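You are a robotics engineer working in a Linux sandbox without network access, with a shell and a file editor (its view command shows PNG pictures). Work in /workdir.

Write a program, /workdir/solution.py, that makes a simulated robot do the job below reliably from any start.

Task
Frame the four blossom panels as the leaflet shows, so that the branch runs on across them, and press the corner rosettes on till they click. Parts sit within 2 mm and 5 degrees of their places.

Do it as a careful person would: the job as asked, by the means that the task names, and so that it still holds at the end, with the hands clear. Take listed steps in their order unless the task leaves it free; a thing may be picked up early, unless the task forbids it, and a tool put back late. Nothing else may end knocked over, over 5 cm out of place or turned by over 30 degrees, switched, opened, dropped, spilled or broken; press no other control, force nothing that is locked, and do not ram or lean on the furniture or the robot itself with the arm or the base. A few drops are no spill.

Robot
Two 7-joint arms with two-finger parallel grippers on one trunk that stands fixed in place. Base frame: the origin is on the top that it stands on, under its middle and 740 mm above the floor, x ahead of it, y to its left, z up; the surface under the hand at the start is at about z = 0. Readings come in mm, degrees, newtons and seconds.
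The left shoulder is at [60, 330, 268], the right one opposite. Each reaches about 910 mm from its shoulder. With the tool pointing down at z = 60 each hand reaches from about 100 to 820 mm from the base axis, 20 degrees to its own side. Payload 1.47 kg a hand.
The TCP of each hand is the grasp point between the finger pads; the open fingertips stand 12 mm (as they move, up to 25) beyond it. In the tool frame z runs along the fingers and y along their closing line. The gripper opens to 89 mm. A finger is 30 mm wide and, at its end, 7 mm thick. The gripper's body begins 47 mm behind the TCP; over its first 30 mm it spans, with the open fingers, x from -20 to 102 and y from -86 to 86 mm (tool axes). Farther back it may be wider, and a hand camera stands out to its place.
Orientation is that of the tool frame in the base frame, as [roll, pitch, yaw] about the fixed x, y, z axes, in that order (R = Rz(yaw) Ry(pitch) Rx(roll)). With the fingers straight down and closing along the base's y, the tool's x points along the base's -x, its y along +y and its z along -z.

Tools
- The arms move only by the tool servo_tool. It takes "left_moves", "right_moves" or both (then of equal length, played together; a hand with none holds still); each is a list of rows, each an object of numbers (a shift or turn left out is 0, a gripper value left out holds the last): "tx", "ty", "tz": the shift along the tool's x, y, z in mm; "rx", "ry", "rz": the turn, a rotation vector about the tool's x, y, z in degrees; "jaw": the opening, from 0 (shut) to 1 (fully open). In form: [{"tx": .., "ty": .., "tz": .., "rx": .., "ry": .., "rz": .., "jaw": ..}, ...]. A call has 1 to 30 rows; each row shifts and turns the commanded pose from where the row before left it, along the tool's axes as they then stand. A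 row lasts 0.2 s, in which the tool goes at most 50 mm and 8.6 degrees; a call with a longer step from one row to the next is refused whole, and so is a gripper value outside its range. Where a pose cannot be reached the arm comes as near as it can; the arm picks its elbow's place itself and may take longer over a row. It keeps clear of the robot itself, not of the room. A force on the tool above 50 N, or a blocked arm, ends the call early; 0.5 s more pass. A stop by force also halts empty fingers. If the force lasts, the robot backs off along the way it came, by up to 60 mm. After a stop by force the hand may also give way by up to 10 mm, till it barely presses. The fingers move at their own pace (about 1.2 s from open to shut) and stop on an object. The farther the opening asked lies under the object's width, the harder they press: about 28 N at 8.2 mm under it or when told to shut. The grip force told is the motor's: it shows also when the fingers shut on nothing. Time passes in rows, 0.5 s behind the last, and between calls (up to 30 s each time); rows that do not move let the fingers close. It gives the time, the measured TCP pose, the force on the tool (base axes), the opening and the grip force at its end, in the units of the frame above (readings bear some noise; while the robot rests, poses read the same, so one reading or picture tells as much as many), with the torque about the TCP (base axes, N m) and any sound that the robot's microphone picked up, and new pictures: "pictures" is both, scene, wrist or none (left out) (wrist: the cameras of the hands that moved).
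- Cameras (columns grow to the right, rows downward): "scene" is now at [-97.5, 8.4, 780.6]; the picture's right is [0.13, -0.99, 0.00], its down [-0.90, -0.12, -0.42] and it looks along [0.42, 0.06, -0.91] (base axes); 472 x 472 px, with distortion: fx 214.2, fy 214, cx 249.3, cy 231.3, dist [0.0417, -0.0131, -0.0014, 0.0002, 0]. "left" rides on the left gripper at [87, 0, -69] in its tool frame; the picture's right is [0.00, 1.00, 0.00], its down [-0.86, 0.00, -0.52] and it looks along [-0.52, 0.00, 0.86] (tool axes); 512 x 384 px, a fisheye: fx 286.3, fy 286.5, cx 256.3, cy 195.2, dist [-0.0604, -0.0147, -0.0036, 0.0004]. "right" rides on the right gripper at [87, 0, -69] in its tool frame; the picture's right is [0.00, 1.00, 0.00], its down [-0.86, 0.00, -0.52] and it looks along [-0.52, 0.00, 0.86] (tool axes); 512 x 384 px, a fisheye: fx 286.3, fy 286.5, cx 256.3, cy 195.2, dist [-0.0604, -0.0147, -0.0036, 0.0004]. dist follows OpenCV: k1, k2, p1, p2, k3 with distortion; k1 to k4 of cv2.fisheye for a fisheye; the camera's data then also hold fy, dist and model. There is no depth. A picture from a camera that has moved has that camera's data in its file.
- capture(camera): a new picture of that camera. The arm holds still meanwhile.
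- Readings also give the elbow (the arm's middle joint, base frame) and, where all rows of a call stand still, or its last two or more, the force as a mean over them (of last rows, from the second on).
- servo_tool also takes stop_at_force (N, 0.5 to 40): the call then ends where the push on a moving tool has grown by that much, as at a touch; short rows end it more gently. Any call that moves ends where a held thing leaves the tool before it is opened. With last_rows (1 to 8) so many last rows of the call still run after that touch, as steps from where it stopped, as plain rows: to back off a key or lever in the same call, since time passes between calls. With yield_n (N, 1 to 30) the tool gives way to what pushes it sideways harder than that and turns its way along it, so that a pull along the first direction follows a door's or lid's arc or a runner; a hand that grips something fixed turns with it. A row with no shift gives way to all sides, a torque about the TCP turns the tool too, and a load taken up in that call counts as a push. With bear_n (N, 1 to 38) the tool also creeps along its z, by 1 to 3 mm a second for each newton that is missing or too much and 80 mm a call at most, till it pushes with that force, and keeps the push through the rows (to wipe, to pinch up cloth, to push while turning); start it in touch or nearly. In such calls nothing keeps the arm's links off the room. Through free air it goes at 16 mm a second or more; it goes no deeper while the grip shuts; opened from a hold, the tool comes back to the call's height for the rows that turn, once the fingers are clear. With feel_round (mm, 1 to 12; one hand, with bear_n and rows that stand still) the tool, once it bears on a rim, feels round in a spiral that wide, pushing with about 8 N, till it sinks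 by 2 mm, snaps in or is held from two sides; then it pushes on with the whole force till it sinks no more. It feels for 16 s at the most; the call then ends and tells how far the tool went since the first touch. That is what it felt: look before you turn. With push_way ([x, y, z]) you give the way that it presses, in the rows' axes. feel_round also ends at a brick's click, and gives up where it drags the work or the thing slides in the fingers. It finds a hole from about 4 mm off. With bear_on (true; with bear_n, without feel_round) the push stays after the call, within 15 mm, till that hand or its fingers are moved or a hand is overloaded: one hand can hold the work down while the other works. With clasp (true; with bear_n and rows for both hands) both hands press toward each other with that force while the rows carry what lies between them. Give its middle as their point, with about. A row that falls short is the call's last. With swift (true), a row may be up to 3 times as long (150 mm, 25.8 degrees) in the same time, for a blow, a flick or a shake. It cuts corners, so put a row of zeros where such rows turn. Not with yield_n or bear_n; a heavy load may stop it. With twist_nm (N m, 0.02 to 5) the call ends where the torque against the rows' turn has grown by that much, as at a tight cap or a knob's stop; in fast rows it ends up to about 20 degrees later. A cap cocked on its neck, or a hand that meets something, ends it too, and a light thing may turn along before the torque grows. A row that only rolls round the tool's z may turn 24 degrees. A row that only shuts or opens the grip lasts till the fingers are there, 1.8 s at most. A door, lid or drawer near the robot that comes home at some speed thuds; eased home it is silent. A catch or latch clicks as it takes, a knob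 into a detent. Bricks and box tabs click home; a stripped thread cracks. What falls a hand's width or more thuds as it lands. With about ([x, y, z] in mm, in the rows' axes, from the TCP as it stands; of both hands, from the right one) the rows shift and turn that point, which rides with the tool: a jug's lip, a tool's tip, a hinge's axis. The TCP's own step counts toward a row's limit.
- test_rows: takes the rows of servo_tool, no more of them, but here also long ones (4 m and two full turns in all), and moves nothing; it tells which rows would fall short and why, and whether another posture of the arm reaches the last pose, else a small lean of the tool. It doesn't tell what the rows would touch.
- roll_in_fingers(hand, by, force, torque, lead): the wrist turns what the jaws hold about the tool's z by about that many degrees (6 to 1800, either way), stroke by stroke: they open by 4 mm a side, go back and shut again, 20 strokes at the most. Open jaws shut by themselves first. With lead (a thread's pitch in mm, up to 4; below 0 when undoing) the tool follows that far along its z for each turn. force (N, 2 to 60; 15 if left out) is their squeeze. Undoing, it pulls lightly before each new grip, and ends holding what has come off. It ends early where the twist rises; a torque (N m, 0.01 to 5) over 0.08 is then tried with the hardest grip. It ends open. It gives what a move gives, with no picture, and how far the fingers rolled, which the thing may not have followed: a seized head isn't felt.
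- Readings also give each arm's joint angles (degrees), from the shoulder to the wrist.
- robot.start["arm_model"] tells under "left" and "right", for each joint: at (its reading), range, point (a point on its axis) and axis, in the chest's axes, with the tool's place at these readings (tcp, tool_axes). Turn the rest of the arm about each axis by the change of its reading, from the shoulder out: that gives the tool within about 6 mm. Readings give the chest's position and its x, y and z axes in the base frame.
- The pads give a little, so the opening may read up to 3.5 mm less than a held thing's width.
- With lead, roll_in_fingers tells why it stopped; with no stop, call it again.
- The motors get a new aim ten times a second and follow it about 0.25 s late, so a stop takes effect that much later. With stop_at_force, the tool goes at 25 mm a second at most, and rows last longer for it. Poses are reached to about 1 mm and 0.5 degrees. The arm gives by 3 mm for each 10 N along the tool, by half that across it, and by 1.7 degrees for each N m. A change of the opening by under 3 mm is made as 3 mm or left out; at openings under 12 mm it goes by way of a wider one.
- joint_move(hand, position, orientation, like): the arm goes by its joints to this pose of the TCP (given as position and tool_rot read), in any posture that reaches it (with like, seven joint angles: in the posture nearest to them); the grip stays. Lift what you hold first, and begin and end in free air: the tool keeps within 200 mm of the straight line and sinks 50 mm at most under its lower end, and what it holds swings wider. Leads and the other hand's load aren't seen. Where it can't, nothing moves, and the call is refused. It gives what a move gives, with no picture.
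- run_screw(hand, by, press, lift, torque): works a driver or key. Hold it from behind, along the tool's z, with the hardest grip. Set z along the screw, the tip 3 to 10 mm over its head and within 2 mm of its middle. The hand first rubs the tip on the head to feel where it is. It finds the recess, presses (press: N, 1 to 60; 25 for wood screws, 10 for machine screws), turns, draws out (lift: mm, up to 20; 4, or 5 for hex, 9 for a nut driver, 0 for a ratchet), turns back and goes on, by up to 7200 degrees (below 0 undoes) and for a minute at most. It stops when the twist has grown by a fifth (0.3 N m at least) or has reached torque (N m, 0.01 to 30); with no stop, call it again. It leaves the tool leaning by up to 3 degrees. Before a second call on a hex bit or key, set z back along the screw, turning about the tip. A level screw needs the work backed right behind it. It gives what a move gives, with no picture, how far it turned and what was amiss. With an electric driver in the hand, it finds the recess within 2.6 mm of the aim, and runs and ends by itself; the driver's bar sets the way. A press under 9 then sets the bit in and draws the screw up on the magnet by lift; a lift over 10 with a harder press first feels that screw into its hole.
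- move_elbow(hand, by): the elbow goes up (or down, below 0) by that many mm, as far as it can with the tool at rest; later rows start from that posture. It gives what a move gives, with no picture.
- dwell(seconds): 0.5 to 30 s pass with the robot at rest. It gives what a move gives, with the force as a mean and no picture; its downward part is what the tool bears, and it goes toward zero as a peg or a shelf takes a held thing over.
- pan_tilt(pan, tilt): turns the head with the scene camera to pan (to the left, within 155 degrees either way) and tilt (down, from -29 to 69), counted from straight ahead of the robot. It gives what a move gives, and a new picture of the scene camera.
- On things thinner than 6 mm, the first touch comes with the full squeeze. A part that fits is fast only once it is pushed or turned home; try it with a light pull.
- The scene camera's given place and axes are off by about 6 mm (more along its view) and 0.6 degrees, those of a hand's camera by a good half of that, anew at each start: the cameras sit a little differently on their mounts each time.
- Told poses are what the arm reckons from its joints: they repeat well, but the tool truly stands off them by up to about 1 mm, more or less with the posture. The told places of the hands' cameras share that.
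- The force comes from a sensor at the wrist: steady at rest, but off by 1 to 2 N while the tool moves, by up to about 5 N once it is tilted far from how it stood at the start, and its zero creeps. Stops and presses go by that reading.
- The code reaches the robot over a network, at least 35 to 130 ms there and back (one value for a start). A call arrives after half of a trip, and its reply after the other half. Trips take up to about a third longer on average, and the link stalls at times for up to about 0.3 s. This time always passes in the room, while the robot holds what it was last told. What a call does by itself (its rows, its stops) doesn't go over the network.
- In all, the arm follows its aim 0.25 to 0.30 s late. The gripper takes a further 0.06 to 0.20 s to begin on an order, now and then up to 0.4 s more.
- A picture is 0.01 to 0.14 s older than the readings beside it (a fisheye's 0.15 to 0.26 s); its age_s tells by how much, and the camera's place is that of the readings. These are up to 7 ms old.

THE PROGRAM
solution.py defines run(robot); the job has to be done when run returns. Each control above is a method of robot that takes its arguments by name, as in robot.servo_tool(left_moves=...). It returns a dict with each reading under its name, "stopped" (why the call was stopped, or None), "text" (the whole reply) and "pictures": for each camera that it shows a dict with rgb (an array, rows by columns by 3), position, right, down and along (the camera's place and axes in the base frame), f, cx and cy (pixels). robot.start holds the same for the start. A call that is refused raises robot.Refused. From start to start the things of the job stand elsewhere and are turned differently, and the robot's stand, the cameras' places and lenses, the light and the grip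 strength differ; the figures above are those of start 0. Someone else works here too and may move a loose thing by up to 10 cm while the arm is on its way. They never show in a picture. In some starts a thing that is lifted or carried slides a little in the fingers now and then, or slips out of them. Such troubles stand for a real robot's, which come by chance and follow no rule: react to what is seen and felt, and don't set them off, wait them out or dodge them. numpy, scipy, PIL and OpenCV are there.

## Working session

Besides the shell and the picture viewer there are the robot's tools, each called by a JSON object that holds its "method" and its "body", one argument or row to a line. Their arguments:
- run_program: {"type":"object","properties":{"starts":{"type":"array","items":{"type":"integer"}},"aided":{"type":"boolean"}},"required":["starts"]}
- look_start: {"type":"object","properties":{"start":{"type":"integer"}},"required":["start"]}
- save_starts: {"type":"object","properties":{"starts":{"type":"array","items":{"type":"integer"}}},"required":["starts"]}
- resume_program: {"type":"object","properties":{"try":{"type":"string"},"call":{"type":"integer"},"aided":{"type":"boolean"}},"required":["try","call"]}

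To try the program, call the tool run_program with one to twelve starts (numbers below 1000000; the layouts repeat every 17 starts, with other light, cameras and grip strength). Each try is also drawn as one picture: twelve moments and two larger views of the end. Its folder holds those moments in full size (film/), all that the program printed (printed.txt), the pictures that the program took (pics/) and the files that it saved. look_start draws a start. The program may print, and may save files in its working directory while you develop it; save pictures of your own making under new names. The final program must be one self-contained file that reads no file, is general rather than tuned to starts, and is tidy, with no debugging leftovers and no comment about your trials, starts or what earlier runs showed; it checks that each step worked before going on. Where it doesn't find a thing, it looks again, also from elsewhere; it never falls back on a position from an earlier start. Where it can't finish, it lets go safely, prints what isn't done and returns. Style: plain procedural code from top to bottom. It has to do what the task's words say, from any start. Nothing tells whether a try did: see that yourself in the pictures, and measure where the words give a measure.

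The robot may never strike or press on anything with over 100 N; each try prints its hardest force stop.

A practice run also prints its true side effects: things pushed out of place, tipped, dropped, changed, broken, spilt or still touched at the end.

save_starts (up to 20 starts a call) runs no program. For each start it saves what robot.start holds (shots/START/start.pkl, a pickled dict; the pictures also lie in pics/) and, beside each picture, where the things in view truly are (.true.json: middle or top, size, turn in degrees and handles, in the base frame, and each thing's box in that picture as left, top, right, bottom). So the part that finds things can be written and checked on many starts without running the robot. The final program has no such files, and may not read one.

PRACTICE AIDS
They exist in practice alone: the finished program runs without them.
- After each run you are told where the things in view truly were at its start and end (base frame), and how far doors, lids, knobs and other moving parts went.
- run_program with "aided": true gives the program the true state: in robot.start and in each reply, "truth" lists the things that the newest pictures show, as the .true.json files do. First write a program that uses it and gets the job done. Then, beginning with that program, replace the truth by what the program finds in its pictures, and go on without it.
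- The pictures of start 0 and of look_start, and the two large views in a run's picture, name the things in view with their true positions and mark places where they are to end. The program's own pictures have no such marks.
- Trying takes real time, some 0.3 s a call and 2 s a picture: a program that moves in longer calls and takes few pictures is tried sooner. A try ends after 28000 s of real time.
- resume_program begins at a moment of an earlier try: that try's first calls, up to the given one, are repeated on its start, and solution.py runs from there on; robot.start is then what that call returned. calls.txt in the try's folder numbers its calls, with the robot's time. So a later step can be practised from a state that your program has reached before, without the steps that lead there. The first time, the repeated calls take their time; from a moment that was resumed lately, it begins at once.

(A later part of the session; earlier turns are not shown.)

```bash
cd /workdir && ./build.sh final && cp solution.py /tmp/final_e.py && awk 'length>120' solution.py | wc -l && wc -l solution.py && python3 - <<'EOF'
import ast,re
s=open('/workdir/solution.py').read(); t=ast.parse(s)
names=[n.name for n in t.body if isinstance(n,(ast.FunctionDef,ast.ClassDef))]
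for n in t.body:
    if isinstance(n,ast.Assign):
        names+=[x.id for tg in n.targets for x in ast.walk(tg) if isinstance(x,ast.Name)]
    if isinstance(n,(ast.Import,ast.ImportFrom)): names+=[(a.asname or a.name) for a in n.names]
print([n for n in set(names) if len(re.findall(r'\b'+n+r'\b',s))<2])
print(re.findall(r'.*(?:open\(|truth|pickle|print\().*',s))
EOF
cat src/c_stray.py src/e_plan.py
```

```text
0
1950 solution.py
['run']
['def ways_into_the_open(part):', '    for (cost, shift), hand, lean, yaw in product(ways_into_the_open(part), HANDS, leans, range(0, 360, 30)):', '        print("Not done: the table is not to be seen, so nothing was touched.")', '            print("Trouble:", trouble)', '        print(f"Not done: {COUNT[kind] - len(seated(kind))} of {COUNT[kind]} {kind} parts are not in place.")', '        print("Not done: a rosette sits on its peg but has not clicked.")']


# ---------------------------------------------------------------- finding a part that has fallen on something

# Pictures are laid out on a level sheet of cells round the place, at this height.
SHEET_HEIGHT, SHEET_CELL, SHEET_CELLS = 25, 2, 260
# The ways in which a part may come to rest, as pitch and roll; the first is upright.
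RESTS = {"panel": [(0, 0), (0, 90), (0, -90), (180, 0)], "rosette": [(0, 0), (90, 0), (160, 0)],
         "long": [(0, 0), (0, 90), (0, -90), (0, 180)], "short": [(0, 0), (0, 90), (0, -90), (0, 180)]}


def width_of(part):
    """How wide a part is, as it lies."""
    return THICKNESS[part.kind] if abs(part.rest[1]) == 90 else SIZE[part.kind][1]


def first_met(part, eye, cells, hiding):
    """Along the rays through these cells: the height of the first thing other than the part, and if it is gold."""
    others = [other for other in now.parts if other is not part]
    gold = [solids_at(other.pose, PRISMS[other.kind]) for other in others]
    plain = [solids_at(other.pose, TRIM[other.name]) for other in others if other.name in TRIM]
    plain += [solids_at(now.board.pose, PRISMS["board"]), solids_at(pose(z=8), GROUND), *hiding]
    lengths = np.array([ray_lengths(solids, eye, cells - eye).min(-1) for solids in gold + plain])
    return eye[2] + lengths.min(0) * (SHEET_HEIGHT - eye[2]), lengths.argmin(0) < len(gold)


def sheet_of(view, part, cells):
    """What a view shows on the sheet, and what it would show without the part.

    `shown` is 1 for gold, -1 for any other colour and 0 where that is unclear; `striped` is likewise."""
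    eye, picture = camera_of(view)[:3, 3], smoothed(view.lens)
    pixels, seen = project(view.lens, camera_of(view), cells)
    seen &= ((cells > cells[0]) & (cells < cells[-1]))[:, :2].all(1)
    seen &= inside_edge(eye + (cells - eye) * eye[2] / (eye[2] - SHEET_HEIGHT)) > 25
    rgb = sample(picture, pixels)
    red, blue = np.moveaxis(tint_of(rgb) - now.arms[view.hand].table_tint, -1, 0)
    shown = np.clip(np.minimum(red - 0.2, -0.22 - blue) / 0.15, -1, 1)
    shown[np.where(shown > 0, rgb[..., 0] < 40, rgb[..., 0] > GLARE)] = 0
    shown[red > 1.1] = -1
    light = np.log(picture + 10)
    ripple = cv2.GaussianBlur(abs(light - cv2.GaussianBlur(light, (0, 0), 1.5)), (0, 0), 1.5)
    striped = np.minimum(sample(ripple, pixels)[..., 0] / 0.011 - 1, 1)
    hiding = solids_at(now.board.pose, PEGS), finger_solids(view), now.tall - (0, 0, 0, 6), now.leaflet - (0, 0, 0, 20)
    heights, gold = first_met(part, eye, cells, hiding)
    return SimpleNamespace(eye=eye, shown=shown, striped=striped, gold=gold, heights=np.where(seen, heights, np.inf))


def skin(part):
    """Small patches of a part's surface: their places from its middle, and their normals times their areas."""
    size = np.array([*SIZE[part.kind], THICKNESS[part.kind]])
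    counts = np.ceil(size / (size.prod() / 500) ** (1 / 3)).astype(int)
    cell, solids = size / counts, solids_at(pose(z=-size[2] / 2), PRISMS[part.kind])
    centres = (np.array(list(np.ndindex(*counts))) + 0.5) * cell - size / 2
    centres = centres[distance_to(solids, centres) < 0.1]
    patches = [(centre + way * cell / 2, way * cell.prod() / cell) for way in np.vstack([np.eye(3), -np.eye(3)])
               for centre in centres[distance_to(solids, centres + way * cell) > 0.1]]
    points, areas = np.moveaxis(patches, 1, 0)
    return points + np.random.default_rng(0).uniform(-0.5, 0.5, points.shape) * cell * (areas == 0), areas


def middle_height(part, turn):
    """How high a part's middle is when it rests on the table, turned like this."""
    return -carried(turn, skin(part)[0])[:, 2].min()


def jewel_redness(middle, views):
    """How red the pictures are where a rosette would have its jewel if its middle were at this pose."""
    points, redness = carried(middle, list(product((-2, 0, 2), (-2, 0, 2), (6, 8)))), 0
    for view in views:
        pixels, seen = project(view.lens, camera_of(view), points)
        tint = sample(view.tint, pixels) - now.arms[view.hand].table_tint
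        redness += seen @ np.maximum(tint.sum(1) - 0.5, 0)
    return redness


def locate(part, place, views, spread, least):
    """Finds how a part lies, on whatever it has come down on, by trying many poses about a place.

    The best pose is the lowest that accounts for where the pictures show gold and where they do not;
    the first rounds are lenient about the latter, so that a rough guess already does better than none.
    Returns how much it accounts for; if that is less than `least`, 0, and the part is left as it was."""
    span = (np.arange(SHEET_CELLS) - SHEET_CELLS / 2) * SHEET_CELL
    cells = np.array(list(product(place[0, 3] + span, place[1, 3] + span, [SHEET_HEIGHT])))
    ground = first_met(part, np.r_[place[:2, 3], 1e5], cells, [])[0]
    sheets = [sheet_of(view, part, cells) for view in views]
    body, areas = skin(part)
    underside = pose(z=-THICKNESS[part.kind] / 2)
    gold = distance_to(solids_at(underside, TRIM.get(part.name, [])), body) > 0
    fluted = distance_to(solids_at(underside, FLUTES.get(part.kind, [])), body) < 0

    def cell_at(xy):
        return np.clip(np.rint((xy - cells[0, :2]) / SHEET_CELL), 0, SHEET_CELLS - 1).astype(int) @ (SHEET_CELLS, 1)

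    def judge(poses, strictness):
        """Sets the poses onto what lies under them; gives what each explains and what share of it fits."""
        turns = Rotation.from_euler("xyz", poses[:, :2:-1], degrees=True).as_matrix().transpose(0, 2, 1)
        points = body @ turns + poses[:, None, :3]
        sunk = (ground[cell_at(points[..., :2])] + 0.5 - points[..., 2]).max(1)
        lift = np.clip(0, sunk, sunk + 12)
        poses[:, 2] += lift
        points[..., 2] += lift[:, None]
        gain, fitting, clear = 0, 0, 1
        for sheet in sheets:
            rays = points - sheet.eye
            at = cell_at(sheet.eye[:2] + rays[..., :2] * (SHEET_HEIGHT - sheet.eye[2]) / rays[..., 2:])
            facing = np.maximum(unit((turns @ (sheet.eye - poses[:, :3])[..., None])[..., 0]) @ areas.T, 0)
            shown = np.maximum(sheet.shown[at], -strictness) * (points[..., 2] > sheet.heights[at] - 1) * facing
            weight = (1.0 * gold - sheet.gold[at]) * (1 + 0.5 * fluted * sheet.striped[at])
            gain += (shown * weight).sum(1) / np.prod(SIZE[part.kind]) / len(sheets)
            fitting, clear = fitting + np.maximum(shown * (2 * gold - 1), 0).sum(1), clear + abs(shown).sum(1)
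        return gain, fitting / clear

    dice, found = np.random.default_rng(0), []
    for rest in RESTS[part.kind]:
        poses = np.r_[place[:2, 3], 0, yaw_of(place), rest] + dice.normal(size=(6000, 6)) * [1, 1, 0, 1, 0, 0] * spread
        poses[::2, 3] += 180
        for scale in np.geomspace(1.5, 0.08, 14):
            gain, share = np.hstack([judge(some, 0.3 / scale) for some in np.array_split(poses, 8)])
            merit = gain - 0.0005 * poses[:, 2] - abs(poses[:, 4:] - rest) @ (0.0005, 0.002) - 0.01 * any(rest)
            order = np.argsort(-merit)
            best = poses[order[0]]
            nudges = dice.normal((0, 0, -0.5, 0, 0, 0), 1, (960, 6)) * [5, 5, 6, 4, 4, 6]
            poses = poses[order[:60]].repeat(16, 0) + scale * nudges
            poses[0] = best
            poses[1::8, 3] += 180
            poses[:, 4:] = rest + np.clip(poses[:, 4:] - rest, -40, 40)
        if part.kind == "rosette" and rest == (0, 0):
            merit *= 1.25 if jewel_redness(pose(*best), views) > 5 else 0.75
        if part.kind == "rosette" and rest == (90, 0):
            best = max(best, best + (0, 0, 0, 180, 0, 0), key=lambda way: jewel_redness(pose(*way), views))
        found.append((merit[order[0]], gain[order[0]], share[order[0]], rest, best))
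    _, gain, share, rest, best = max(found, key=lambda result: result[0])
    if gain < least or share < 0.65:
        return 0
    tumble = pose(0, 0, 0, 0, *rest)
    part.pose = pose(*best) @ tumble.T @ pose(z=-middle_height(part, tumble))
    part.fallen, part.rest = True, rest
    if part.kind == "rosette" and any(rest):
        part.pose = pose(*best[:2], part.pose[2, 3] * (part.pose[2, 3] > 5), best[3])
    return gain


def stray_gold(part, views):
    """The place nearest to a part where gold plainly shows that no other thing accounts for; None if none does."""
    cells, gold, _ = table_maps(views)
    gold[inside_edge(cells) < 30] = 0
    for other in now.parts + [now.board]:
        gold[covered(cells, other, 10) & (other is not part)] = 0
    gold = cv2.GaussianBlur(gold, (0, 0), 8 / CELL)
    places, gold = cells[gold > 0.25], gold[gold > 0.25]
    if not len(places):
        return None
    merit = np.minimum(gold, 0.5) - norm(places - part.pose[:3, 3], axis=1) / 2000
    return pose(*places[merit.argmax(), :2], yaw=yaw_of(part.pose))


# ---------------------------------------------------------------- planning a transfer

HOVER = 55
GRIP_HEIGHT = {"panel": 6.5, "long": 11, "short": 11, "rosette": 2}
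# Where along a part to grip it so that the camera sees its near end; the best place first.
SIGHTED_SHIFTS = {"panel": (-16, -2, 14, 32), "long": (57, 68, 82), "short": (14, 27, 43, 60), "rosette": (0,)}
BLIND_SHIFTS = {"panel": (50, -34, -50), "long": (20, -20, -60, 100), "short": (-25, -55), "rosette": (-8, 8)}
# A panel that lies on its face is taken by one end and tipped over the other.
END_SHIFTS = (-40,)
# A moulding on its face is gripped high so that, tipped, it meets the table before the lower finger does.
# A rosette on its edge may stand in a groove, and then has to be gripped high.
HIGH_GRIPS = {(0, 180): (4.5,), (90, 0): (0, 3, 7, 11)}
PEG_PLAY = 0.6


def free_seats(part):
    """The poses on the board in which this part may still go."""
    if part.kind == "panel":
        seats = [pose(POCKET_X[list(BLOSSOMS).index(part.name)], 0, POCKET_FLOOR, 90)]
    elif part.kind == "long":
        seats = [pose(0, s * (PEG_Y + PEG_PLAY), BOARD_TOP, yaw) for s in (-1, 1) for yaw in (0, 180)]
    elif part.kind == "short":
        seats = [pose(s * (PEG_X + PEG_PLAY), 0, BOARD_TOP, yaw) for s in (-1, 1) for yaw in (90, 270)]
    else:
        seats = [pose(x, y, FRAME_TOP, yaw) for x, y in CORNERS for yaw in np.arange(22.5, 360, 45)]
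    return [seat for seat in seats if all(norm(seat[:2, 3] - done.seat[:2, 3]) > 5 for done in seated(part.kind))]


def is_round(part):
    return part.kind == "rosette" and not any(part.rest)


def grasps(part, awkward):
    """Tool poses in a part's frame, each with a cost. Awkward ones will do only to move it aside."""
    kind, width, face_down = part.kind, width_of(part), part.rest[0] > 90
    turns = range(0, 360, 45 if is_round(part) else 180)
    shifts = SIGHTED_SHIFTS[kind] + (BLIND_SHIFTS[kind] if awkward else ())
    if face_down and kind == "panel":
        shifts = END_SHIFTS
    leans = (0, 15, -12, 30) + ((-24, -32, 42, 52) if awkward else ()) + (67,) * face_down
    raises = HIGH_GRIPS.get(part.rest, (0, 3)) if awkward else (0,)
    for turn, shift, lean, higher in product(turns, shifts, leans, raises):
        cost = abs(lean) / (10 if awkward else 4) + abs(shift - shifts[0]) / 30 + higher - raises[0]
        height = GRIP_HEIGHT[kind] + (SIZE[kind][1] - width) / 2 + higher + 15 * abs(np.sin(np.radians(lean)))
        if kind == "rosette":
            corner = min(1 + 15 * np.cos(np.radians(lean)), 11)
            shift = np.clip(shift * (abs(lean) < 20) + lean / 2.5, -corner, corner)
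        tips = pose(yaw=turn) @ pose(shift, 0, height, pitch=-lean) @ FINGERS_DOWN
        yield tips @ pose(z=-finger_length(width)), cost


def strain(hand, tools):
    """How hard these tool poses are for an arm; infinite where they are plainly out of its reach."""
    wrist = tools[..., :3, 3] - 247 * tools[..., :3, 2] - [*now.arms[hand].foot, 268]
    radius = norm(wrist[..., :2], axis=-1)
    bearing = np.arctan2(wrist[..., 1], wrist[..., 0])
    turn = wrapped(np.degrees(np.arctan2(tools[..., 1, 0], tools[..., 0, 0]) - bearing))
    possible = (radius > 190) & (abs(norm(wrist, axis=-1) - 488) < 252) & (abs(turn) < 165)
    lean = np.degrees(np.arccos(np.clip(-tools[..., 2, 2], -1, 1)))
    return np.where(possible, ((radius - 450) / 230) ** 4 + (turn / 150) ** 4 + (lean / 54) ** 8, np.inf)


def low_things(but):
    """The board and the parts, with room for flutes and blossoms."""
    solids = [solids_at(now.board.pose, PRISMS["board"] + PEGS)]
    solids += [solids_at(part.pose, [(outline, low, high + 2.5) for outline, low, high in PRISMS[part.kind]])
               for part in now.parts if part is not but]
    return np.vstack(solids)


def lowest_fingertip(tool, gap):
    return carried(tool, [(x, 0, finger_length(gap)) for x in (-15, 15)])[:, 2].min()


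def body_height(tool, gap):
    """How high the lowest point of the gripper's body is."""
    balls = hand_balls(gap)
    body = balls_at(tool, balls[balls[:, 2] < -40])
    return (body[:, 2] - body[:, 3]).min()


def leans_far(tool):
    """Such a hand needs more room, as its body and the forearm come down beside it."""
    return tool[2, 2] > -0.7


def body_gap(things, tool, gap):
    """How far the gripper's body is from these things."""
    balls = hand_balls(gap)
    body = balls_at(tool, balls[balls[:, 2] < -40])
    return (distance_to(things, body[:, :3]) - body[:, 3]).min() - 12 * leans_far(tool)


def opening_for(hand, part, tool):
    """How far to open to take a part with the tool at this pose; None where there is no room."""
    things = low_things(part)
    for gap, margin in ((width_of(part) + 15, 3), (width_of(part) + 8, 1)):
        fingers = balls_at(tool, np.array([
            (x, side * (gap / 2 + radius), finger_length(gap) - back, radius) for x in (-11.5, -4, 4, 11.5)
            for side in (-1, 1) for back, radius in ((3, 3.5), (11, 3.5), (25, 7))]))
        room = min((distance_to(things, fingers[:, :3]) - fingers[:, 3]).min(), body_gap(things, tool, gap))
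        if (room > margin and body_height(tool, gap) > 15
                and clearance(hand, [tool, raised(tool, HOVER)], hand_balls(gap)) >= 4 + 40 * leans_far(tool)):
            return gap
    return None


def hover_over(target):
    return raised(target, HOVER + (3 - target[2, 3] if target[2, 2] > 0.8 else 20))


def way_up(part, tool):
    """The way on which a tool lifts a part; one that lies at an arm's foot is drawn away from it first."""
    outline = carried(part.pose, EDGES[part.kind][:, 0])[:, :2]
    away = min((point - arm.foot for point in outline for arm in now.arms.values()), key=norm)
    clear = pose(*unit(away) * max(FOOT_RADIUS + 25 - norm(away), 0), 4) @ tool
    return line(tool, clear, 8) + line(clear, raised(clear, HOVER - 4), 15)


def rehearse(hand, part, grasp, gap, target):
    """Goes through a transfer in the model and asks the robot. Returns the stage that fails, if any."""
    empty = hand_balls(gap)
    loaded = np.vstack([empty, load_balls(part.kind, inv(grasp))])
    over_part, at_part = raised(part.pose, HOVER) @ grasp, part.pose @ grasp
    over_target, at_target = hover_over(target) @ grasp, target @ grasp
    cramped = leans_far(at_target) and body_gap(low_things(part), at_target, gap) < 3
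    if cramped or clearance(hand, [over_target, at_target], loaded) < 4 + 40 * leans_far(at_target):
        return "room"
    park(OTHER[hand])
    legs, joints, start = [], joint_angles(hand), now.arms[hand].aim
    for stage, over, at, up, balls in (("take", over_part, at_part, way_up(part, at_part), empty),
                                       ("put", over_target, at_target, line(at_target, over_target), loaded)):
        way = next(free_ways(hand, joints, start, over, balls, spare=3), None)
        dip = line(over, at) + up
        track = way and joints_along(hand, way[1], dip)
        if not track or clearance(hand, dip, empty, track) < 0:
            return stage
        legs, joints, start = legs + way[0] + [line(over, at), up], track[-1], up[-1]
        if not in_reach(hand, legs):
            return stage
    return None


def alike(tools, others):
    """For each pose, how many of the others are much the same."""
    apart = (tools[..., None, :3, :] - np.reshape(others, (-1, 4, 4))[:, :3]) * [60, 60, 60, 1]
    return (norm(apart, axis=(-2, -1)) < 22).sum(-1)


def plan_transfer(part, targets, costs, awkward):
    """The easiest way that works to bring a part to one of these poses; None if there is none.

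    What has been tried before, and is needed again because it failed, counts as less easy."""
    if not len(targets):
        return None
    takes, table = [], []
    for (grasp, cost), hand in product(list(grasps(part, awkward)), HANDS):
        tool, tried = part.pose @ grasp, now.arms[hand].tried
        cost += strain(hand, tool) + 0.5 * now.arms[hand].parked + alike(tool, tried)
        gap = np.isfinite(cost) and opening_for(hand, part, tool)
        if gap and body_height(targets[0] @ grasp, gap) > 3 and lowest_fingertip(targets[0] @ grasp, gap) > -3:
            takes.append((hand, grasp, gap))
            cost += gap < width_of(part) + 10
            table.append(cost + costs + strain(hand, targets @ grasp) + alike(targets @ grasp, tried))
    table, effort = np.array(table), 0
    while effort < 150 and np.isfinite(table).any():
        take, index = np.unravel_index(table.argmin(), table.shape)
        hand, grasp, gap = takes[take]
        failed = rehearse(hand, part, grasp, gap, targets[index])
        if failed is None:
            return SimpleNamespace(hand=hand, grasp=grasp, gap=gap, target=targets[index], seat=None,
                                   cost=table[take, index])
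        table[take, slice(None) if failed == "take" else index] = np.inf
        table[take] += 0.1 + 0.5 * (norm((targets - targets[index])[:, :3] * [100, 100, 100, 1], axis=(1, 2)) < 100)
        effort += 0.1 if failed == "room" else 1
    return None


def free_spots(part):
    """Level poses on the table at which a part would lie well clear of all else, and the room round each."""
    length, width = SIZE[part.kind]
    x, y = np.array(now.table_size) / 2 - 32
    places = np.array([now.table @ pose(*at) for at in product(np.arange(-x, x, 35), np.arange(-y, y, 35))])
    turns = [pose(yaw=yaw) for yaw in range(0, 45 if is_round(part) else 360, 30)]
    spots = (places[:, None] @ turns).reshape(-1, 4, 4)
    things, room = low_things(part), np.inf
    for along in np.linspace(-1, 1, length // 30 + 1) * (length - width) / 2:
        points = (spots @ [along, 0, 11, 1])[:, :3]
        room = np.minimum(room, np.minimum(inside_edge(points) - 32, distance_to(things, points) - width / 2))
        free = (room > 28) & (distance_to(now.tall, points) > width / 2 + 75)
        spots, room = spots[free], room[free]
    return spots, room


def can_hold(hand, tools, balls):
    """Whether an arm could take up these tool poses with its elbow up, clear of what stands fixed."""
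    if not np.isfinite(strain(hand, tools[-1])) or clearance(hand, tools, balls) < 4:
        return False
    track = [upright(hand, tool) for tool in tools]
    return all(joints is not None for joints in track) and clearance(hand, tools, balls, track, other_arm=False) >= 5


def can_seat(hand, kind, grasp, seat):
    """Whether a hand could hold a part at its seat with this grasp."""
    target = now.board.pose @ seat
    loaded = np.vstack([hand_balls(SIZE[kind][1] + 8), load_balls(kind, inv(grasp))])
    return can_hold(hand, [hover_over(target) @ grasp, target @ grasp], loaded)


def plan_righting(part):
    """A transfer after which a tumbled part is let go turned back so far that it may tip upright.

    Where there is no room for that even when daring, the part is only moved to where there is more."""
    pitch, roll = part.rest
    tumble, turn = pose(pitch=pitch, roll=roll), pose(pitch=-0.62 * pitch, roll=-min(0.56 * roll, 57))
    height = middle_height(part, turn @ tumble) + (6 if pitch else 2)
    tipped = raised(turn, height) @ pose(z=-middle_height(part, tumble))
    (spots, room), found = free_spots(part), part.pose
    away, cramped = norm(spots[:, :2, 3] - found[:2, 3], axis=1), (np.maximum(120 - room, 0) / 30) ** 2
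    choices = [(spots @ tipped, cramped + away / 400)]
    if now.daring:
        onward = np.min([strain(hand, spots @ grasp) + strain(hand, spots @ tipped @ grasp)
                         for (grasp, _), hand in product(grasps(part, True), HANDS)], axis=0)
        hemmed_in = (np.maximum(260 - distance_to(now.tall, spots[:, :3, 3] + (0, 0, 11)), 0) / 60) ** 2
        choices.append((spots, cramped + hemmed_in + onward + 8 * (away < 80)))
    for targets, costs in choices:
        plans = []
        for yaw in range(0, 360, 45) if part.kind == "rosette" and pitch > 90 else [0]:
            part.pose = found @ pose(yaw=yaw)
            plans.append((plan_transfer(part, targets, costs, True), part.pose))
        if any(plan for plan, _ in plans):
            plan, part.pose = min(plans, key=lambda pair: pair[0].cost if pair[0] else np.inf)
            return plan
    return None


def plan_relay(part):
    """A transfer to a free spot from which the part is easy to bring to its seat."""
    spots = free_spots(part)[0]
    onward = np.full(len(spots), np.inf)
    for (grasp, cost), hand in product(list(grasps(part, False)), HANDS):
        seats = [seat for seat in free_seats(part) if can_seat(hand, part.kind, grasp, seat)]
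        if seats:
            cost += strain(hand, now.board.pose @ np.array(seats) @ grasp).min()
            onward = np.minimum(onward, cost + 2 * strain(hand, spots @ grasp))
    onward += norm(spots[:, :2, 3] - part.pose[:2, 3], axis=1) / 400 + 5 * alike(spots, part.pose)
    return plan_transfer(part, spots, onward, True)


def plan_for(part):
    """Straight to the seat, unless it is much easier, or only possible, by way of a spot on the table."""
    if part.astray:
        return plan_righting(part) if any(part.rest) else plan_relay(part)
    plan = plan_transfer(part, now.board.pose @ np.array(free_seats(part)), 0, False)
    if plan:
        plan.seat = inv(now.board.pose) @ plan.target
    if plan is None or plan.cost > 5:
        relay = plan_relay(part)
        if relay and (plan is None or relay.cost + 2 < plan.cost):
            return relay
    return plan


def fingers_on(point, yaw, lean):
    """The tool's pose with the tips of the shut fingers on a point."""
    return pose(*point, yaw=yaw, pitch=-lean) @ FINGERS_DOWN @ pose(z=-finger_length(0))


def plan_presses(point):
    """Ways in which shut fingers could press on a point, as (cost, hand, path)."""
    options = []
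    for hand, lean in product(HANDS, (0, 10, -10, 20, -20)):
        for yaw in (yaw_of(now.arms[hand].aim), *range(0, 360, 30)):
            tool = fingers_on(point, yaw, lean)
            cost = strain(hand, tool) + abs(lean) / 3 + norm(step_between(now.arms[hand].aim, tool)) / 150
            if np.isfinite(cost) and clearance(hand, [tool], hand_balls(0)) > 4:
                options.append((cost, hand, [tool]))
    return options


def ways_into_the_open(part):
    """The shifts along the table after which a part could be taken, each with a cost; the best few."""
    things, choices = np.vstack([low_things(part), now.tall]), []
    outline = carried(part.pose, EDGES[part.kind][:, 0] * [1, 1, 0] + [0, 0, 8])
    for angle, distance in product(np.radians(range(0, 360, 30)), (40, 80)):
        shift = pose(distance * np.cos(angle), distance * np.sin(angle))
        gaps = [distance_to(things, outline + share * shift[:3, 3]).min() for share in np.linspace(0, 1, 9)]
        if min(gaps) < min(gaps[0], 8) - 1 or inside_edge(carried(shift, outline)).min() < 30:
            continue
        takes = [(cost, hand, shift @ part.pose @ grasp) for (grasp, cost), hand in product(grasps(part, False), HANDS)]
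        costs = [cost + strain(hand, tool) for cost, hand, tool in takes if opening_for(hand, part, tool)]
        openness = min(gaps[-1], 60) + min(distance_to(now.tall, carried(shift, outline)).min(), 150)
        choices.append((min(costs + [30]) - openness / 10, shift))
    return sorted(choices, key=lambda choice: choice[0])[:6]


def plan_drags(part):
    """Ways in which shut fingers on a part's top could draw it into the open, as (cost, hand, path).

    They would slide off a rosette's jewel, so there they are set behind it."""
    things, options = np.vstack([low_things(part), solids_at(pose(z=12), GROUND)]), []
    top, leans = carried(part.pose, (0, 0, THICKNESS[part.kind] + 1)), (0, 20, -20, -32, 40, 55)
    for (cost, shift), hand, lean, yaw in product(ways_into_the_open(part), HANDS, leans, range(0, 360, 30)):
        tool = fingers_on(top - 11 * is_round(part) * unit(shift[:3, 3]), yaw, lean) @ pose(15 * np.sign(lean))
        path = [pose(*share * shift[:3, 3]) @ tool for share in np.linspace(0, 1, 11)]
        cost += strain(hand, tool) + abs(lean) / 10 + alike(tool, now.arms[hand].tried)
        balls = np.vstack([balls_at(on_way, hand_balls(0)) for on_way in path])
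        if (np.isfinite(cost) and (distance_to(things, balls[:, :3]) > balls[:, 3]).all()
                and can_hold(hand, path[::5], hand_balls(0))):
            options.append((cost, hand, path))
    return options
```

{"method": "run_program", "body": {
  "starts": [299,303,294,295,296,297,298,300,301,302,304,305]
}}

```text
start 299: the program ran to its end; ended at 778 s after 604 calls; force stops 0; side effects: none; picture: runs/083_start299/film.png
truly, at the start (base frame, mm): frame back board middle [449.0, 140.0, 20.0], turned -140.0 degrees; white blossom panel middle [203.0, -307.0, 9.0], turned -62.0 degrees; pink blossom panel middle [256.0, -100.0, 9.0], turned -42.0 degrees; red blossom panel middle [438.0, -137.0, 9.0], turned -144.0 degrees; blue blossom panel middle [240.0, 326.0, 9.0], turned 162.0 degrees; long gilt moulding middle [556.0, 303.0, 10.0], turned -49.0 degrees; short gilt moulding middle [726.0, 483.0, 10.0], turned 153.0 degrees; long gilt moulding middle [598.0, 355.0, 10.0], turned -42.0 degrees; short gilt moulding middle [647.0, 436.0, 10.0], turned -54.0 degrees; corner rosette middle [195.0, 193.0, 8.0], turned 139.0 degrees; corner rosette middle [193.0, -53.0, 8.0], turned -13.0 degrees; corner rosette middle [139.0, 72.0, 8.0], turned 21.0 degrees; corner rosette middle [432.0, -234.0, 8.0], turned 90.0 degrees; leaflet middle [705.0, 54.0, 133.0], turned -131.0 degrees
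truly, at the end (base frame, mm): frame back board middle [449.0, 139.0, 20.0], turned -140.0 degrees; white blossom panel middle [520.0, 199.0, 18.0], turned -140.0 degrees; pink blossom panel middle [473.0, 159.0, 18.0], turned -140.0 degrees; red blossom panel middle [426.0, 118.0, 18.0], turned -140.0 degrees; blue blossom panel middle [376.0, 81.0, 18.0], turned -140.0 degrees; long gilt moulding middle [392.0, 206.0, 22.0], turned 40.0 degrees; short gilt moulding middle [551.0, 226.0, 22.0], turned 130.0 degrees; long gilt moulding middle [507.0, 72.0, 22.0], turned 40.0 degrees; short gilt moulding middle [347.0, 52.0, 22.0], turned -50.0 degrees; corner rosette middle [494.0, 293.0, 40.0], turned 175.0 degrees; corner rosette middle [290.0, 119.0, 40.0], turned -5.0 degrees; corner rosette middle [608.0, 159.0, 40.0], turned 130.0 degrees; corner rosette middle [404.0, -15.0, 40.0], turned 129.0 degrees

start 303: the program ran to its end; ended at 783 s after 571 calls; force stops 0; side effects: none; picture: runs/083_start303/film.png
truly, at the start (base frame, mm): frame back board middle [357.0, 242.0, 20.0], turned 116.0 degrees; white blossom panel middle [211.0, -124.0, 9.0], turned -158.0 degrees; pink blossom panel middle [245.0, 39.0, 9.0], turned -139.0 degrees; red blossom panel middle [377.0, -127.0, 9.0], turned 31.0 degrees; blue blossom panel middle [76.0, 140.0, 9.0], turned -23.0 degrees; long gilt moulding middle [578.0, 284.0, 10.0], turned -50.0 degrees; short gilt moulding middle [761.0, 499.0, 10.0], turned -73.0 degrees; long gilt moulding middle [558.0, 400.0, 10.0], turned 142.0 degrees; short gilt moulding middle [700.0, 376.0, 10.0], turned -57.0 degrees; corner rosette middle [302.0, -291.0, 8.0], turned 56.0 degrees;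 corner rosette middle [45.0, -125.0, 8.0], turned 105.0 degrees; corner rosette middle [76.0, -53.0, 8.0], turned -77.0 degrees; corner rosette middle [137.0, -2.0, 8.0], turned 173.0 degrees; leaflet middle [650.0, -13.0, 133.0], turned -135.0 degrees
truly, at the end (base frame, mm): frame back board middle [357.0, 242.0, 20.0], turned 116.0 degrees; white blossom panel middle [316.0, 325.0, 18.0], turned -64.0 degrees; pink blossom panel middle [344.0, 269.0, 18.0], turned -64.0 degrees; red blossom panel middle [372.0, 214.0, 18.0], turned -64.0 degrees; blue blossom panel middle [397.0, 157.0, 18.0], turned -64.0 degrees; long gilt moulding middle [437.0, 280.0, 22.0], turned -64.0 degrees; short gilt moulding middle [297.0, 362.0, 22.0], turned -154.0 degrees; long gilt moulding middle [279.0, 202.0, 22.0], turned 116.0 degrees; short gilt moulding middle [417.0, 121.0, 22.0], turned 26.0 degrees; corner rosette middle [338.0, 82.0, 40.0], turned 116.0 degrees; corner rosette middle [377.0, 401.0, 40.0], turned -153.0 degrees; corner rosette middle [219.0, 323.0, 40.0], turned -152.0 degrees; corner rosette middle [496.0, 161.0, 40.0], turned -109.0 degrees

start 294: the program ran to its end; ended at 927 s after 661 calls; force stops 0; side effects: none; picture: runs/083_start294/film.png
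truly, at the start (base frame, mm): frame back board middle [365.0, 200.0, 20.0], turned -175.0 degrees; white blossom panel middle [615.0, -208.0, 9.0], turned 96.0 degrees; pink blossom panel middle [285.0, -39.0, 9.0], turned -160.0 degrees; red blossom panel middle [534.0, -98.0, 9.0], turned 94.0 degrees; blue blossom panel middle [487.0, -381.0, 9.0], turned 95.0 degrees; long gilt moulding middle [406.0, 528.0, 10.0], turned -6.0 degrees; short gilt moulding middle [366.0, 425.0, 10.0], turned -2.0 degrees; long gilt moulding middle [356.0, 360.0, 10.0], turned -2.0 degrees; short gilt moulding middle [397.0, 469.0, 10.0], turned 0.0 degrees; corner rosette middle [203.0, -300.0, 8.0], turned 91.0 degrees; corner rosette middle [340.0, -227.0, 8.0], turned 11.0 degrees; corner rosette middle [207.0, -119.0, 8.0], turned 35.0 degrees; corner rosette middle [229.0, -186.0, 8.0], turned 45.0 degrees; leaflet middle [666.0, 169.0, 133.0], turned -90.0 degrees
truly, at the end (base frame, mm): frame back board middle [362.0, 200.0, 20.0], turned -175.0 degrees; white blossom panel middle [454.0, 209.0, 18.0], turned -175.0 degrees; pink blossom panel middle [392.0, 202.0, 18.0], turned -175.0 degrees; red blossom panel middle [330.0, 197.0, 18.0], turned -175.0 degrees; blue blossom panel middle [269.0, 194.0, 18.0], turned -175.0 degrees; long gilt moulding middle [354.0, 288.0, 22.0], turned 5.0 degrees; short gilt moulding middle [495.0, 212.0, 22.0], turned -85.0 degrees; long gilt moulding middle [370.0, 112.0, 22.0], turned 5.0 degrees; short gilt moulding middle [228.0, 187.0, 22.0], turned -85.0 degrees; corner rosette middle [487.0, 300.0, 40.0], turned -39.0 degrees; corner rosette middle [503.0, 125.0, 40.0], turned 6.0 degrees; corner rosette middle [236.0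, 100.0, 40.0], turned 51.0 degrees; corner rosette middle [220.0, 275.0, 40.0], turned 5.0 degrees
Trouble: the panel has slipped out of the fingers

start 295: the program ran to its end; ended at 764 s after 569 calls; force stops 0; side effects: none; picture: runs/083_start295/film.png
truly, at the start (base frame, mm): frame back board middle [396.0, 244.0, 20.0], turned -2.0 degrees; white blossom panel middle [401.0, -122.0, 9.0], turned -32.0 degrees; pink blossom panel middle [562.0, -208.0, 9.0], turned -169.0 degrees; red blossom panel middle [364.0, 62.0, 9.0], turned -128.0 degrees; blue blossom panel middle [149.0, -43.0, 9.0], turned -92.0 degrees; long gilt moulding middle [255.0, 402.0, 10.0], turned 0.0 degrees; short gilt moulding middle [388.0, 517.0, 10.0], turned 0.0 degrees; long gilt moulding middle [267.0, 455.0, 10.0], turned -4.0 degrees; short gilt moulding middle [304.0, 576.0, 10.0], turned -175.0 degrees; corner rosette middle [179.0, 115.0, 8.0], turned 110.0 degrees; corner rosette middle [281.0, -276.0, 8.0], turned 16.0 degrees; corner rosette middle [218.0, -280.0, 8.0], turned -7.0 degrees; corner rosette middle [187.0, -200.0, 8.0], turned 3.0 degrees; leaflet middle [669.0, 219.0, 133.0], turned -91.0 degrees
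truly, at the end (base frame, mm): frame back board middle [394.0, 242.0, 20.0], turned -2.0 degrees; white blossom panel middle [300.0, 245.0, 18.0], turned -2.0 degrees; pink blossom panel middle [363.0, 244.0, 18.0], turned -2.0 degrees; red blossom panel middle [425.0, 242.0, 18.0], turned -2.0 degrees; blue blossom panel middle [487.0, 236.0, 18.0], turned -2.0 degrees; long gilt moulding middle [397.0, 331.0, 22.0], turned -2.0 degrees; short gilt moulding middle [528.0, 238.0, 22.0], turned -92.0 degrees; long gilt moulding middle [391.0, 154.0, 22.0], turned -2.0 degrees; short gilt moulding middle [259.0, 247.0, 22.0], turned 88.0 degrees; corner rosette middle [257.0, 159.0, 40.0], turned 88.0 degrees; corner rosette middle [263.0, 335.0, 40.0], turned -4.0 degrees; corner rosette middle [531.0, 326.0, 40.0], turned 44.0 degrees; corner rosette middle [525.0, 150.0, 40.0], turned -46.0 degrees

start 296: the program ran to its end; ended at 829 s after 613 calls; force stops 0; side effects: none; picture: runs/083_start296/film.png
truly, at the start (base frame, mm): frame back board middle [236.0, -114.0, 20.0], turned 153.0 degrees; white blossom panel middle [668.0, -325.0, 9.0], turned 80.0 degrees; pink blossom panel middle [253.0, -321.0, 9.0], turned -80.0 degrees; red blossom panel middle [458.0, -376.0, 9.0], turned 76.0 degrees; blue blossom panel middle [190.0, -489.0, 9.0], turned 166.0 degrees; long gilt moulding middle [389.0, 90.0, 10.0], turned -8.0 degrees; short gilt moulding middle [357.0, 235.0, 10.0], turned -2.0 degrees; long gilt moulding middle [388.0, 160.0, 10.0], turned 4.0 degrees; short gilt moulding middle [274.0, 385.0, 10.0], turned -134.0 degrees; corner rosette middle [446.0, -286.0, 8.0], turned 33.0 degrees; corner rosette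 middle [294.0, -480.0, 8.0], turned 82.0 degrees; corner rosette middle [271.0, -403.0, 8.0], turned -9.0 degrees; corner rosette middle [263.0, -543.0, 8.0], turned -142.0 degrees; leaflet middle [659.0, 16.0, 133.0], turned -90.0 degrees
truly, at the end (base frame, mm): frame back board middle [237.0, -115.0, 20.0], turned 153.0 degrees; white blossom panel middle [154.0, -73.0, 18.0], turned -27.0 degrees; pink blossom panel middle [210.0, -101.0, 18.0], turned -27.0 degrees; red blossom panel middle [265.0, -128.0, 18.0], turned -27.0 degrees; blue blossom panel middle [319.0, -160.0, 18.0], turned -27.0 degrees; long gilt moulding middle [278.0, -36.0, 22.0], turned -27.0 degrees; short gilt moulding middle [356.0, -176.0, 22.0], turned -117.0 degrees; long gilt moulding middle [197.0, -193.0, 22.0], turned -27.0 degrees; short gilt moulding middle [118.0, -54.0, 22.0], turned 63.0 degrees; corner rosette middle [158.0, 25.0, 40.0], turned 108.0 degrees; corner rosette middle [78.0, -132.0, 40.0], turned 107.0 degrees; corner rosette middle [316.0, -254.0, 40.0], turned 18.0 degrees; corner rosette middle [397.0, -98.0, 40.0], turned -72.0 degrees

start 297: the program ran to its end; ended at 956 s after 666 calls; force stops 0; side effects: none; picture: runs/083_start297/film.png
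truly, at the start (base frame, mm): frame back board middle [338.0, -43.0, 20.0], turned -88.0 degrees; white blossom panel middle [513.0, -287.0, 9.0], turned 85.0 degrees; pink blossom panel middle [109.0, -14.0, 9.0], turned 158.0 degrees; red blossom panel middle [499.0, -426.0, 9.0], turned -105.0 degrees; blue blossom panel middle [301.0, -265.0, 9.0], turned 102.0 degrees; long gilt moulding middle [286.0, 207.0, 10.0], turned -1.0 degrees; short gilt moulding middle [352.0, 317.0, 10.0], turned 1.0 degrees; long gilt moulding middle [310.0, 260.0, 10.0], turned 179.0 degrees; short gilt moulding middle [325.0, 455.0, 10.0], turned 136.0 degrees; corner rosette middle [392.0, -383.0, 8.0], turned -94.0 degrees; corner rosette middle [189.0, -214.0, 8.0], turned 127.0 degrees; corner rosette middle [485.0, -172.0, 8.0], turned 25.0 degrees; corner rosette middle [233.0, -416.0, 8.0], turned 162.0 degrees; leaflet middle [621.0, 118.0, 133.0], turned -90.0 degrees
truly, at the end (base frame, mm): frame back board middle [339.0, -43.0, 20.0], turned -88.0 degrees; white blossom panel middle [335.0, 50.0, 18.0], turned -88.0 degrees; pink blossom panel middle [338.0, -13.0, 18.0], turned -88.0 degrees; red blossom panel middle [340.0, -75.0, 18.0], turned -88.0 degrees; blue blossom panel middle [339.0, -137.0, 18.0], turned -88.0 degrees; long gilt moulding middle [250.0, -47.0, 22.0], turned -88.0 degrees; short gilt moulding middle [333.0, 91.0, 22.0], turned 2.0 degrees; long gilt moulding middle [427.0, -40.0, 22.0], turned 92.0 degrees; short gilt moulding middle [344.0, -178.0, 22.0], turned -178.0 degrees; corner rosette middle [256.0, -181.0, 40.0], turned -43.0 degrees; corner rosette middle [421.0, 94.0, 40.0], turned 138.0 degrees; corner rosette middle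 [245.0, 87.0, 40.0], turned 92.0 degrees; corner rosette middle [432.0, -174.0, 40.0], turned -133.0 degrees
Trouble: the fingers missed the panel

start 298: the program ran to its end; ended at 762 s after 531 calls; force stops 0; side effects: none; picture: runs/083_start298/film.png
truly, at the start (base frame, mm): frame back board middle [336.0, 272.0, 20.0], turned 91.0 degrees; white blossom panel middle [551.0, -98.0, 9.0], turned -61.0 degrees; pink blossom panel middle [266.0, -17.0, 9.0], turned 64.0 degrees; red blossom panel middle [509.0, 30.0, 9.0], turned 85.0 degrees; blue blossom panel middle [372.0, -170.0, 9.0], turned -32.0 degrees; long gilt moulding middle [309.0, 457.0, 10.0], turned 2.0 degrees; short gilt moulding middle [306.0, 582.0, 10.0], turned 1.0 degrees; long gilt moulding middle [312.0, 515.0, 10.0], turned 1.0 degrees; short gilt moulding middle [274.0, 703.0, 10.0], turned -134.0 degrees; corner rosette middle [89.0, -96.0, 8.0], turned -76.0 degrees; corner rosette middle [239.0, -124.0, 8.0], turned 40.0 degrees; corner rosette middle [267.0, -181.0, 8.0], turned -14.0 degrees; corner rosette middle [141.0, -190.0, 8.0], turned -42.0 degrees; leaflet middle [612.0, 323.0, 133.0], turned -92.0 degrees
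truly, at the end (base frame, mm): frame back board middle [336.0, 271.0, 20.0], turned 91.0 degrees; white blossom panel middle [334.0, 364.0, 18.0], turned -89.0 degrees; pink blossom panel middle [335.0, 302.0, 18.0], turned -89.0 degrees; red blossom panel middle [337.0, 241.0, 18.0], turned -89.0 degrees; blue blossom panel middle [335.0, 178.0, 18.0], turned -89.0 degrees; long gilt moulding middle [424.0, 272.0, 22.0], turned -89.0 degrees; short gilt moulding middle [338.0, 137.0, 22.0], turned 1.0 degrees; long gilt moulding middle [248.0, 269.0, 22.0], turned 91.0 degrees; short gilt moulding middle [333.0, 405.0, 22.0], turned -179.0 degrees; corner rosette middle [245.0, 403.0, 40.0], turned -1.0 degrees; corner rosette middle [421.0, 407.0, 40.0], turned 137.0 degrees; corner rosette middle [427.0, 139.0, 40.0], turned 47.0 degrees; corner rosette middle [251.0, 135.0, 40.0], turned -135.0 degrees

start 300: the program ran to its end; ended at 1177 s after 758 calls; force stops 0; side effects: none; picture: runs/083_start300/film.png
truly, at the start (base frame, mm): frame back board middle [330.0, -33.0, 20.0], turned -93.0 degrees; white blossom panel middle [472.0, -386.0, 9.0], turned -98.0 degrees; pink blossom panel middle [100.0, -189.0, 9.0], turned 105.0 degrees; red blossom panel middle [381.0, -273.0, 9.0], turned -83.0 degrees; blue blossom panel middle [195.0, -329.0, 9.0], turned -66.0 degrees; long gilt moulding middle [340.0, 150.0, 10.0], turned 0.0 degrees; short gilt moulding middle [343.0, 260.0, 10.0], turned 0.0 degrees; long gilt moulding middle [341.0, 205.0, 10.0], turned 5.0 degrees; short gilt moulding middle [139.0, 351.0, 10.0], turned 87.0 degrees; corner rosette middle [393.0, -490.0, 8.0], turned 53.0 degrees; corner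 rosette middle [306.0, -396.0, 8.0], turned 119.0 degrees; corner rosette middle [625.0, -423.0, 8.0], turned -172.0 degrees; corner rosette middle [530.0, -289.0, 8.0], turned -41.0 degrees; leaflet middle [610.0, -34.0, 133.0], turned -88.0 degrees
truly, at the end (base frame, mm): frame back board middle [331.0, -34.0, 20.0], turned -92.0 degrees; white blossom panel middle [334.0, 59.0, 18.0], turned -92.0 degrees; pink blossom panel middle [331.0, -3.0, 18.0], turned -92.0 degrees; red blossom panel middle [330.0, -65.0, 18.0], turned -92.0 degrees; blue blossom panel middle [325.0, -127.0, 18.0], turned -92.0 degrees; long gilt moulding middle [242.0, -31.0, 22.0], turned 88.0 degrees; short gilt moulding middle [326.0, -168.0, 22.0], turned -2.0 degrees; long gilt moulding middle [419.0, -37.0, 22.0], turned 88.0 degrees; short gilt moulding middle [336.0, 100.0, 22.0], turned 178.0 degrees; corner rosette middle [413.0, -171.0, 40.0], turned 133.0 degrees; corner rosette middle [248.0, 103.0, 40.0], turned -137.0 degrees; corner rosette middle [237.0, -164.0, 40.0], turned -93.0 degrees; corner rosette middle [424.0, 97.0, 40.0], turned 132.0 degrees
Trouble: stopped in row 11 (right hand): the held thing left the tool; the commanded pose is now the measured one

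start 301: the program ran to its end; ended at 806 s after 580 calls; force stops 0; side effects: none; picture: runs/083_start301/film.png
truly, at the start (base frame, mm): frame back board middle [266.0, 99.0, 20.0], turned 32.0 degrees; white blossom panel middle [597.0, -146.0, 9.0], turned 119.0 degrees; pink blossom panel middle [333.0, -168.0, 9.0], turned -139.0 degrees; red blossom panel middle [541.0, -361.0, 9.0], turned 13.0 degrees; blue blossom panel middle [284.0, -416.0, 9.0], turned 108.0 degrees; long gilt moulding middle [391.0, 296.0, 10.0], turned 3.0 degrees; short gilt moulding middle [357.0, 429.0, 10.0], turned -3.0 degrees; long gilt moulding middle [395.0, 365.0, 10.0], turned 5.0 degrees; short gilt moulding middle [394.0, 571.0, 10.0], turned -108.0 degrees; corner rosette middle [532.0, -32.0, 8.0], turned 167.0 degrees; corner rosette middle [174.0, -169.0, 8.0], turned 6.0 degrees; corner rosette middle [365.0, -322.0, 8.0], turned -50.0 degrees; corner rosette middle [287.0, -289.0, 8.0], turned -18.0 degrees; leaflet middle [661.0, 148.0, 133.0], turned -90.0 degrees
truly, at the end (base frame, mm): frame back board middle [266.0, 98.0, 20.0], turned 32.0 degrees; white blossom panel middle [345.0, 147.0, 18.0], turned -148.0 degrees; pink blossom panel middle [293.0, 114.0, 18.0], turned -148.0 degrees; red blossom panel middle [240.0, 81.0, 18.0], turned -148.0 degrees; blue blossom panel middle [186.0, 50.0, 18.0], turned -148.0 degrees; long gilt moulding middle [314.0, 23.0, 22.0], turned 32.0 degrees; short gilt moulding middle [153.0, 26.0, 22.0], turned -58.0 degrees; long gilt moulding middle [219.0, 173.0, 22.0], turned 32.0 degrees; short gilt moulding middle [379.0, 169.0, 22.0], turned 122.0 degrees; corner rosette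 middle [199.0, -48.0, 40.0], turned -102.0 degrees; corner rosette middle [426.0, 94.0, 40.0], turned 32.0 degrees; corner rosette middle [106.0, 101.0, 40.0], turned 33.0 degrees; corner rosette middle [333.0, 244.0, 40.0], turned 32.0 degrees

start 302: the program ran to its end; ended at 1290 s after 854 calls; force stops 0; side effects: none; picture: runs/083_start302/film.png
truly, at the start (base frame, mm): frame back board middle [367.0, 66.0, 20.0], turned 79.0 degrees; white blossom panel middle [348.0, -322.0, 9.0], turned -151.0 degrees; pink blossom panel middle [150.0, 36.0, 9.0], turned -156.0 degrees; red blossom panel middle [414.0, -192.0, 9.0], turned 96.0 degrees; blue blossom panel middle [184.0, -204.0, 9.0], turned -73.0 degrees; long gilt moulding middle [280.0, 470.0, 10.0], turned -168.0 degrees; short gilt moulding middle [330.0, 316.0, 10.0], turned 0.0 degrees; long gilt moulding middle [319.0, 269.0, 10.0], turned 3.0 degrees; short gilt moulding middle [265.0, 389.0, 10.0], turned -176.0 degrees; corner rosette middle [244.0, -365.0, 8.0], turned -44.0 degrees; corner rosette middle [528.0, -373.0, 8.0], turned 68.0 degrees; corner rosette middle [153.0, -76.0, 8.0], turned -15.0 degrees; corner rosette middle [332.0, -497.0, 8.0], turned 125.0 degrees; leaflet middle [607.0, 7.0, 133.0], turned -90.0 degrees
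truly, at the end (base frame, mm): frame back board middle [368.0, 66.0, 20.0], turned 79.0 degrees; white blossom panel middle [386.0, 158.0, 18.0], turned -101.0 degrees; pink blossom panel middle [374.0, 97.0, 18.0], turned -101.0 degrees; red blossom panel middle [363.0, 36.0, 18.0], turned -101.0 degrees; blue blossom panel middle [347.0, -24.0, 18.0], turned -101.0 degrees; long gilt moulding middle [455.0, 49.0, 22.0], turned 79.0 degrees; short gilt moulding middle [342.0, -65.0, 22.0], turned -11.0 degrees; long gilt moulding middle [281.0, 83.0, 22.0], turned -101.0 degrees; short gilt moulding middle [394.0, 198.0, 22.0], turned 169.0 degrees; corner rosette middle [308.0, 215.0, 40.0], turned 79.0 degrees; corner rosette middle [480.0, 180.0, 40.0], turned 123.0 degrees; corner rosette middle [256.0, -48.0, 40.0], turned -12.0 degrees; corner rosette middle [428.0, -83.0, 40.0], turned -147.0 degrees
Trouble: stopped in row 12 (right hand): the held thing left the tool; the commanded pose is now the measured one

start 304: the program ran to its end; ended at 751 s after 569 calls; force stops 0; side effects: none; picture: runs/083_start304/film.png
truly, at the start (base frame, mm): frame back board middle [341.0, -5.0, 20.0], turned 95.0 degrees; white blossom panel middle [531.0, -380.0, 9.0], turned -176.0 degrees; pink blossom panel middle [391.0, -473.0, 9.0], turned 73.0 degrees; red blossom panel middle [502.0, -66.0, 9.0], turned 9.0 degrees; blue blossom panel middle [353.0, -299.0, 9.0], turned -63.0 degrees; long gilt moulding middle [351.0, 207.0, 10.0], turned 3.0 degrees; short gilt moulding middle [397.0, 327.0, 10.0], turned 0.0 degrees; long gilt moulding middle [400.0, 274.0, 10.0], turned 0.0 degrees; short gilt moulding middle [366.0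, 390.0, 10.0], turned 178.0 degrees; corner rosette middle [232.0, -442.0, 8.0], turned 106.0 degrees; corner rosette middle [129.0, -18.0, 8.0], turned 51.0 degrees; corner rosette middle [529.0, -233.0, 8.0], turned -69.0 degrees; corner rosette middle [478.0, -194.0, 8.0], turned -89.0 degrees; leaflet middle [667.0, 84.0, 133.0], turned -91.0 degrees
truly, at the end (base frame, mm): frame back board middle [341.0, -5.0, 20.0], turned 95.0 degrees; white blossom panel middle [334.0, 88.0, 18.0], turned -85.0 degrees; pink blossom panel middle [339.0, 26.0, 18.0], turned -85.0 degrees; red blossom panel middle [344.0, -36.0, 18.0], turned -85.0 degrees; blue blossom panel middle [346.0, -98.0, 18.0], turned -85.0 degrees; long gilt moulding middle [253.0, -12.0, 22.0], turned -85.0 degrees; short gilt moulding middle [330.0, 129.0, 22.0], turned 4.0 degrees; long gilt moulding middle [429.0, 1.0, 22.0], turned -85.0 degrees; short gilt moulding middle [352.0, -139.0, 22.0], turned -176.0 degrees; corner rosette middle [418.0, 135.0, 40.0], turned 139.0 degrees; corner rosette middle [264.0, -146.0, 40.0], turned 48.0 degrees; corner rosette middle [243.0, 121.0, 40.0], turned 5.0 degrees; corner rosette middle [440.0, -132.0, 40.0], turned -86.0 degrees

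start 305: the program ran to its end; ended at 877 s after 634 calls; force stops 0; side effects: none; picture: runs/083_start305/film.png
truly, at the start (base frame, mm): frame back board middle [276.0, 19.0, 20.0], turned -12.0 degrees; white blossom panel middle [482.0, -297.0, 9.0], turned 94.0 degrees; pink blossom panel middle [210.0, -188.0, 9.0], turned -89.0 degrees; red blossom panel middle [616.0, -153.0, 9.0], turned 79.0 degrees; blue blossom panel middle [248.0, -408.0, 9.0], turned -166.0 degrees; long gilt moulding middle [397.0, 197.0, 10.0], turned 174.0 degrees; short gilt moulding middle [423.0, 337.0, 10.0], turned 3.0 degrees; long gilt moulding middle [399.0, 262.0, 10.0], turned 2.0 degrees; short gilt moulding middle [379.0, 442.0, 10.0], turned -148.0 degrees; corner rosette middle [405.0, -507.0, 8.0], turned -136.0 degrees; corner rosette middle [370.0, -277.0, 8.0], turned 0.0 degrees; corner rosette middle [380.0, -422.0, 8.0], turned -114.0 degrees; corner rosette middle [555.0, -413.0, 8.0], turned 9.0 degrees; leaflet middle [664.0, 113.0, 133.0], turned -91.0 degrees
truly, at the end (base frame, mm): frame back board middle [276.0, 19.0, 20.0], turned -12.0 degrees; white blossom panel middle [186.0, 39.0, 18.0], turned -12.0 degrees; pink blossom panel middle [246.0, 25.0, 18.0], turned -12.0 degrees; red blossom panel middle [307.0, 14.0, 18.0], turned -12.0 degrees; blue blossom panel middle [367.0, -3.0, 18.0], turned -12.0 degrees; long gilt moulding middle [259.0, -67.0, 22.0], turned 168.0 degrees; short gilt moulding middle [408.0, -9.0, 22.0], turned -102.0 degrees; long gilt moulding middle [295.0, 106.0, 22.0], turned -12.0 degrees; short gilt moulding middle [145.0, 47.0, 22.0], turned 78.0 degrees; corner rosette middle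 [164.0, 133.0, 40.0], turned -56.0 degrees; corner rosette middle [389.0, -94.0, 40.0], turned 32.0 degrees; corner rosette middle [426.0, 78.0, 40.0], turned -56.0 degrees; corner rosette middle [127.0, -39.0, 40.0], turned 33.0 degrees
```

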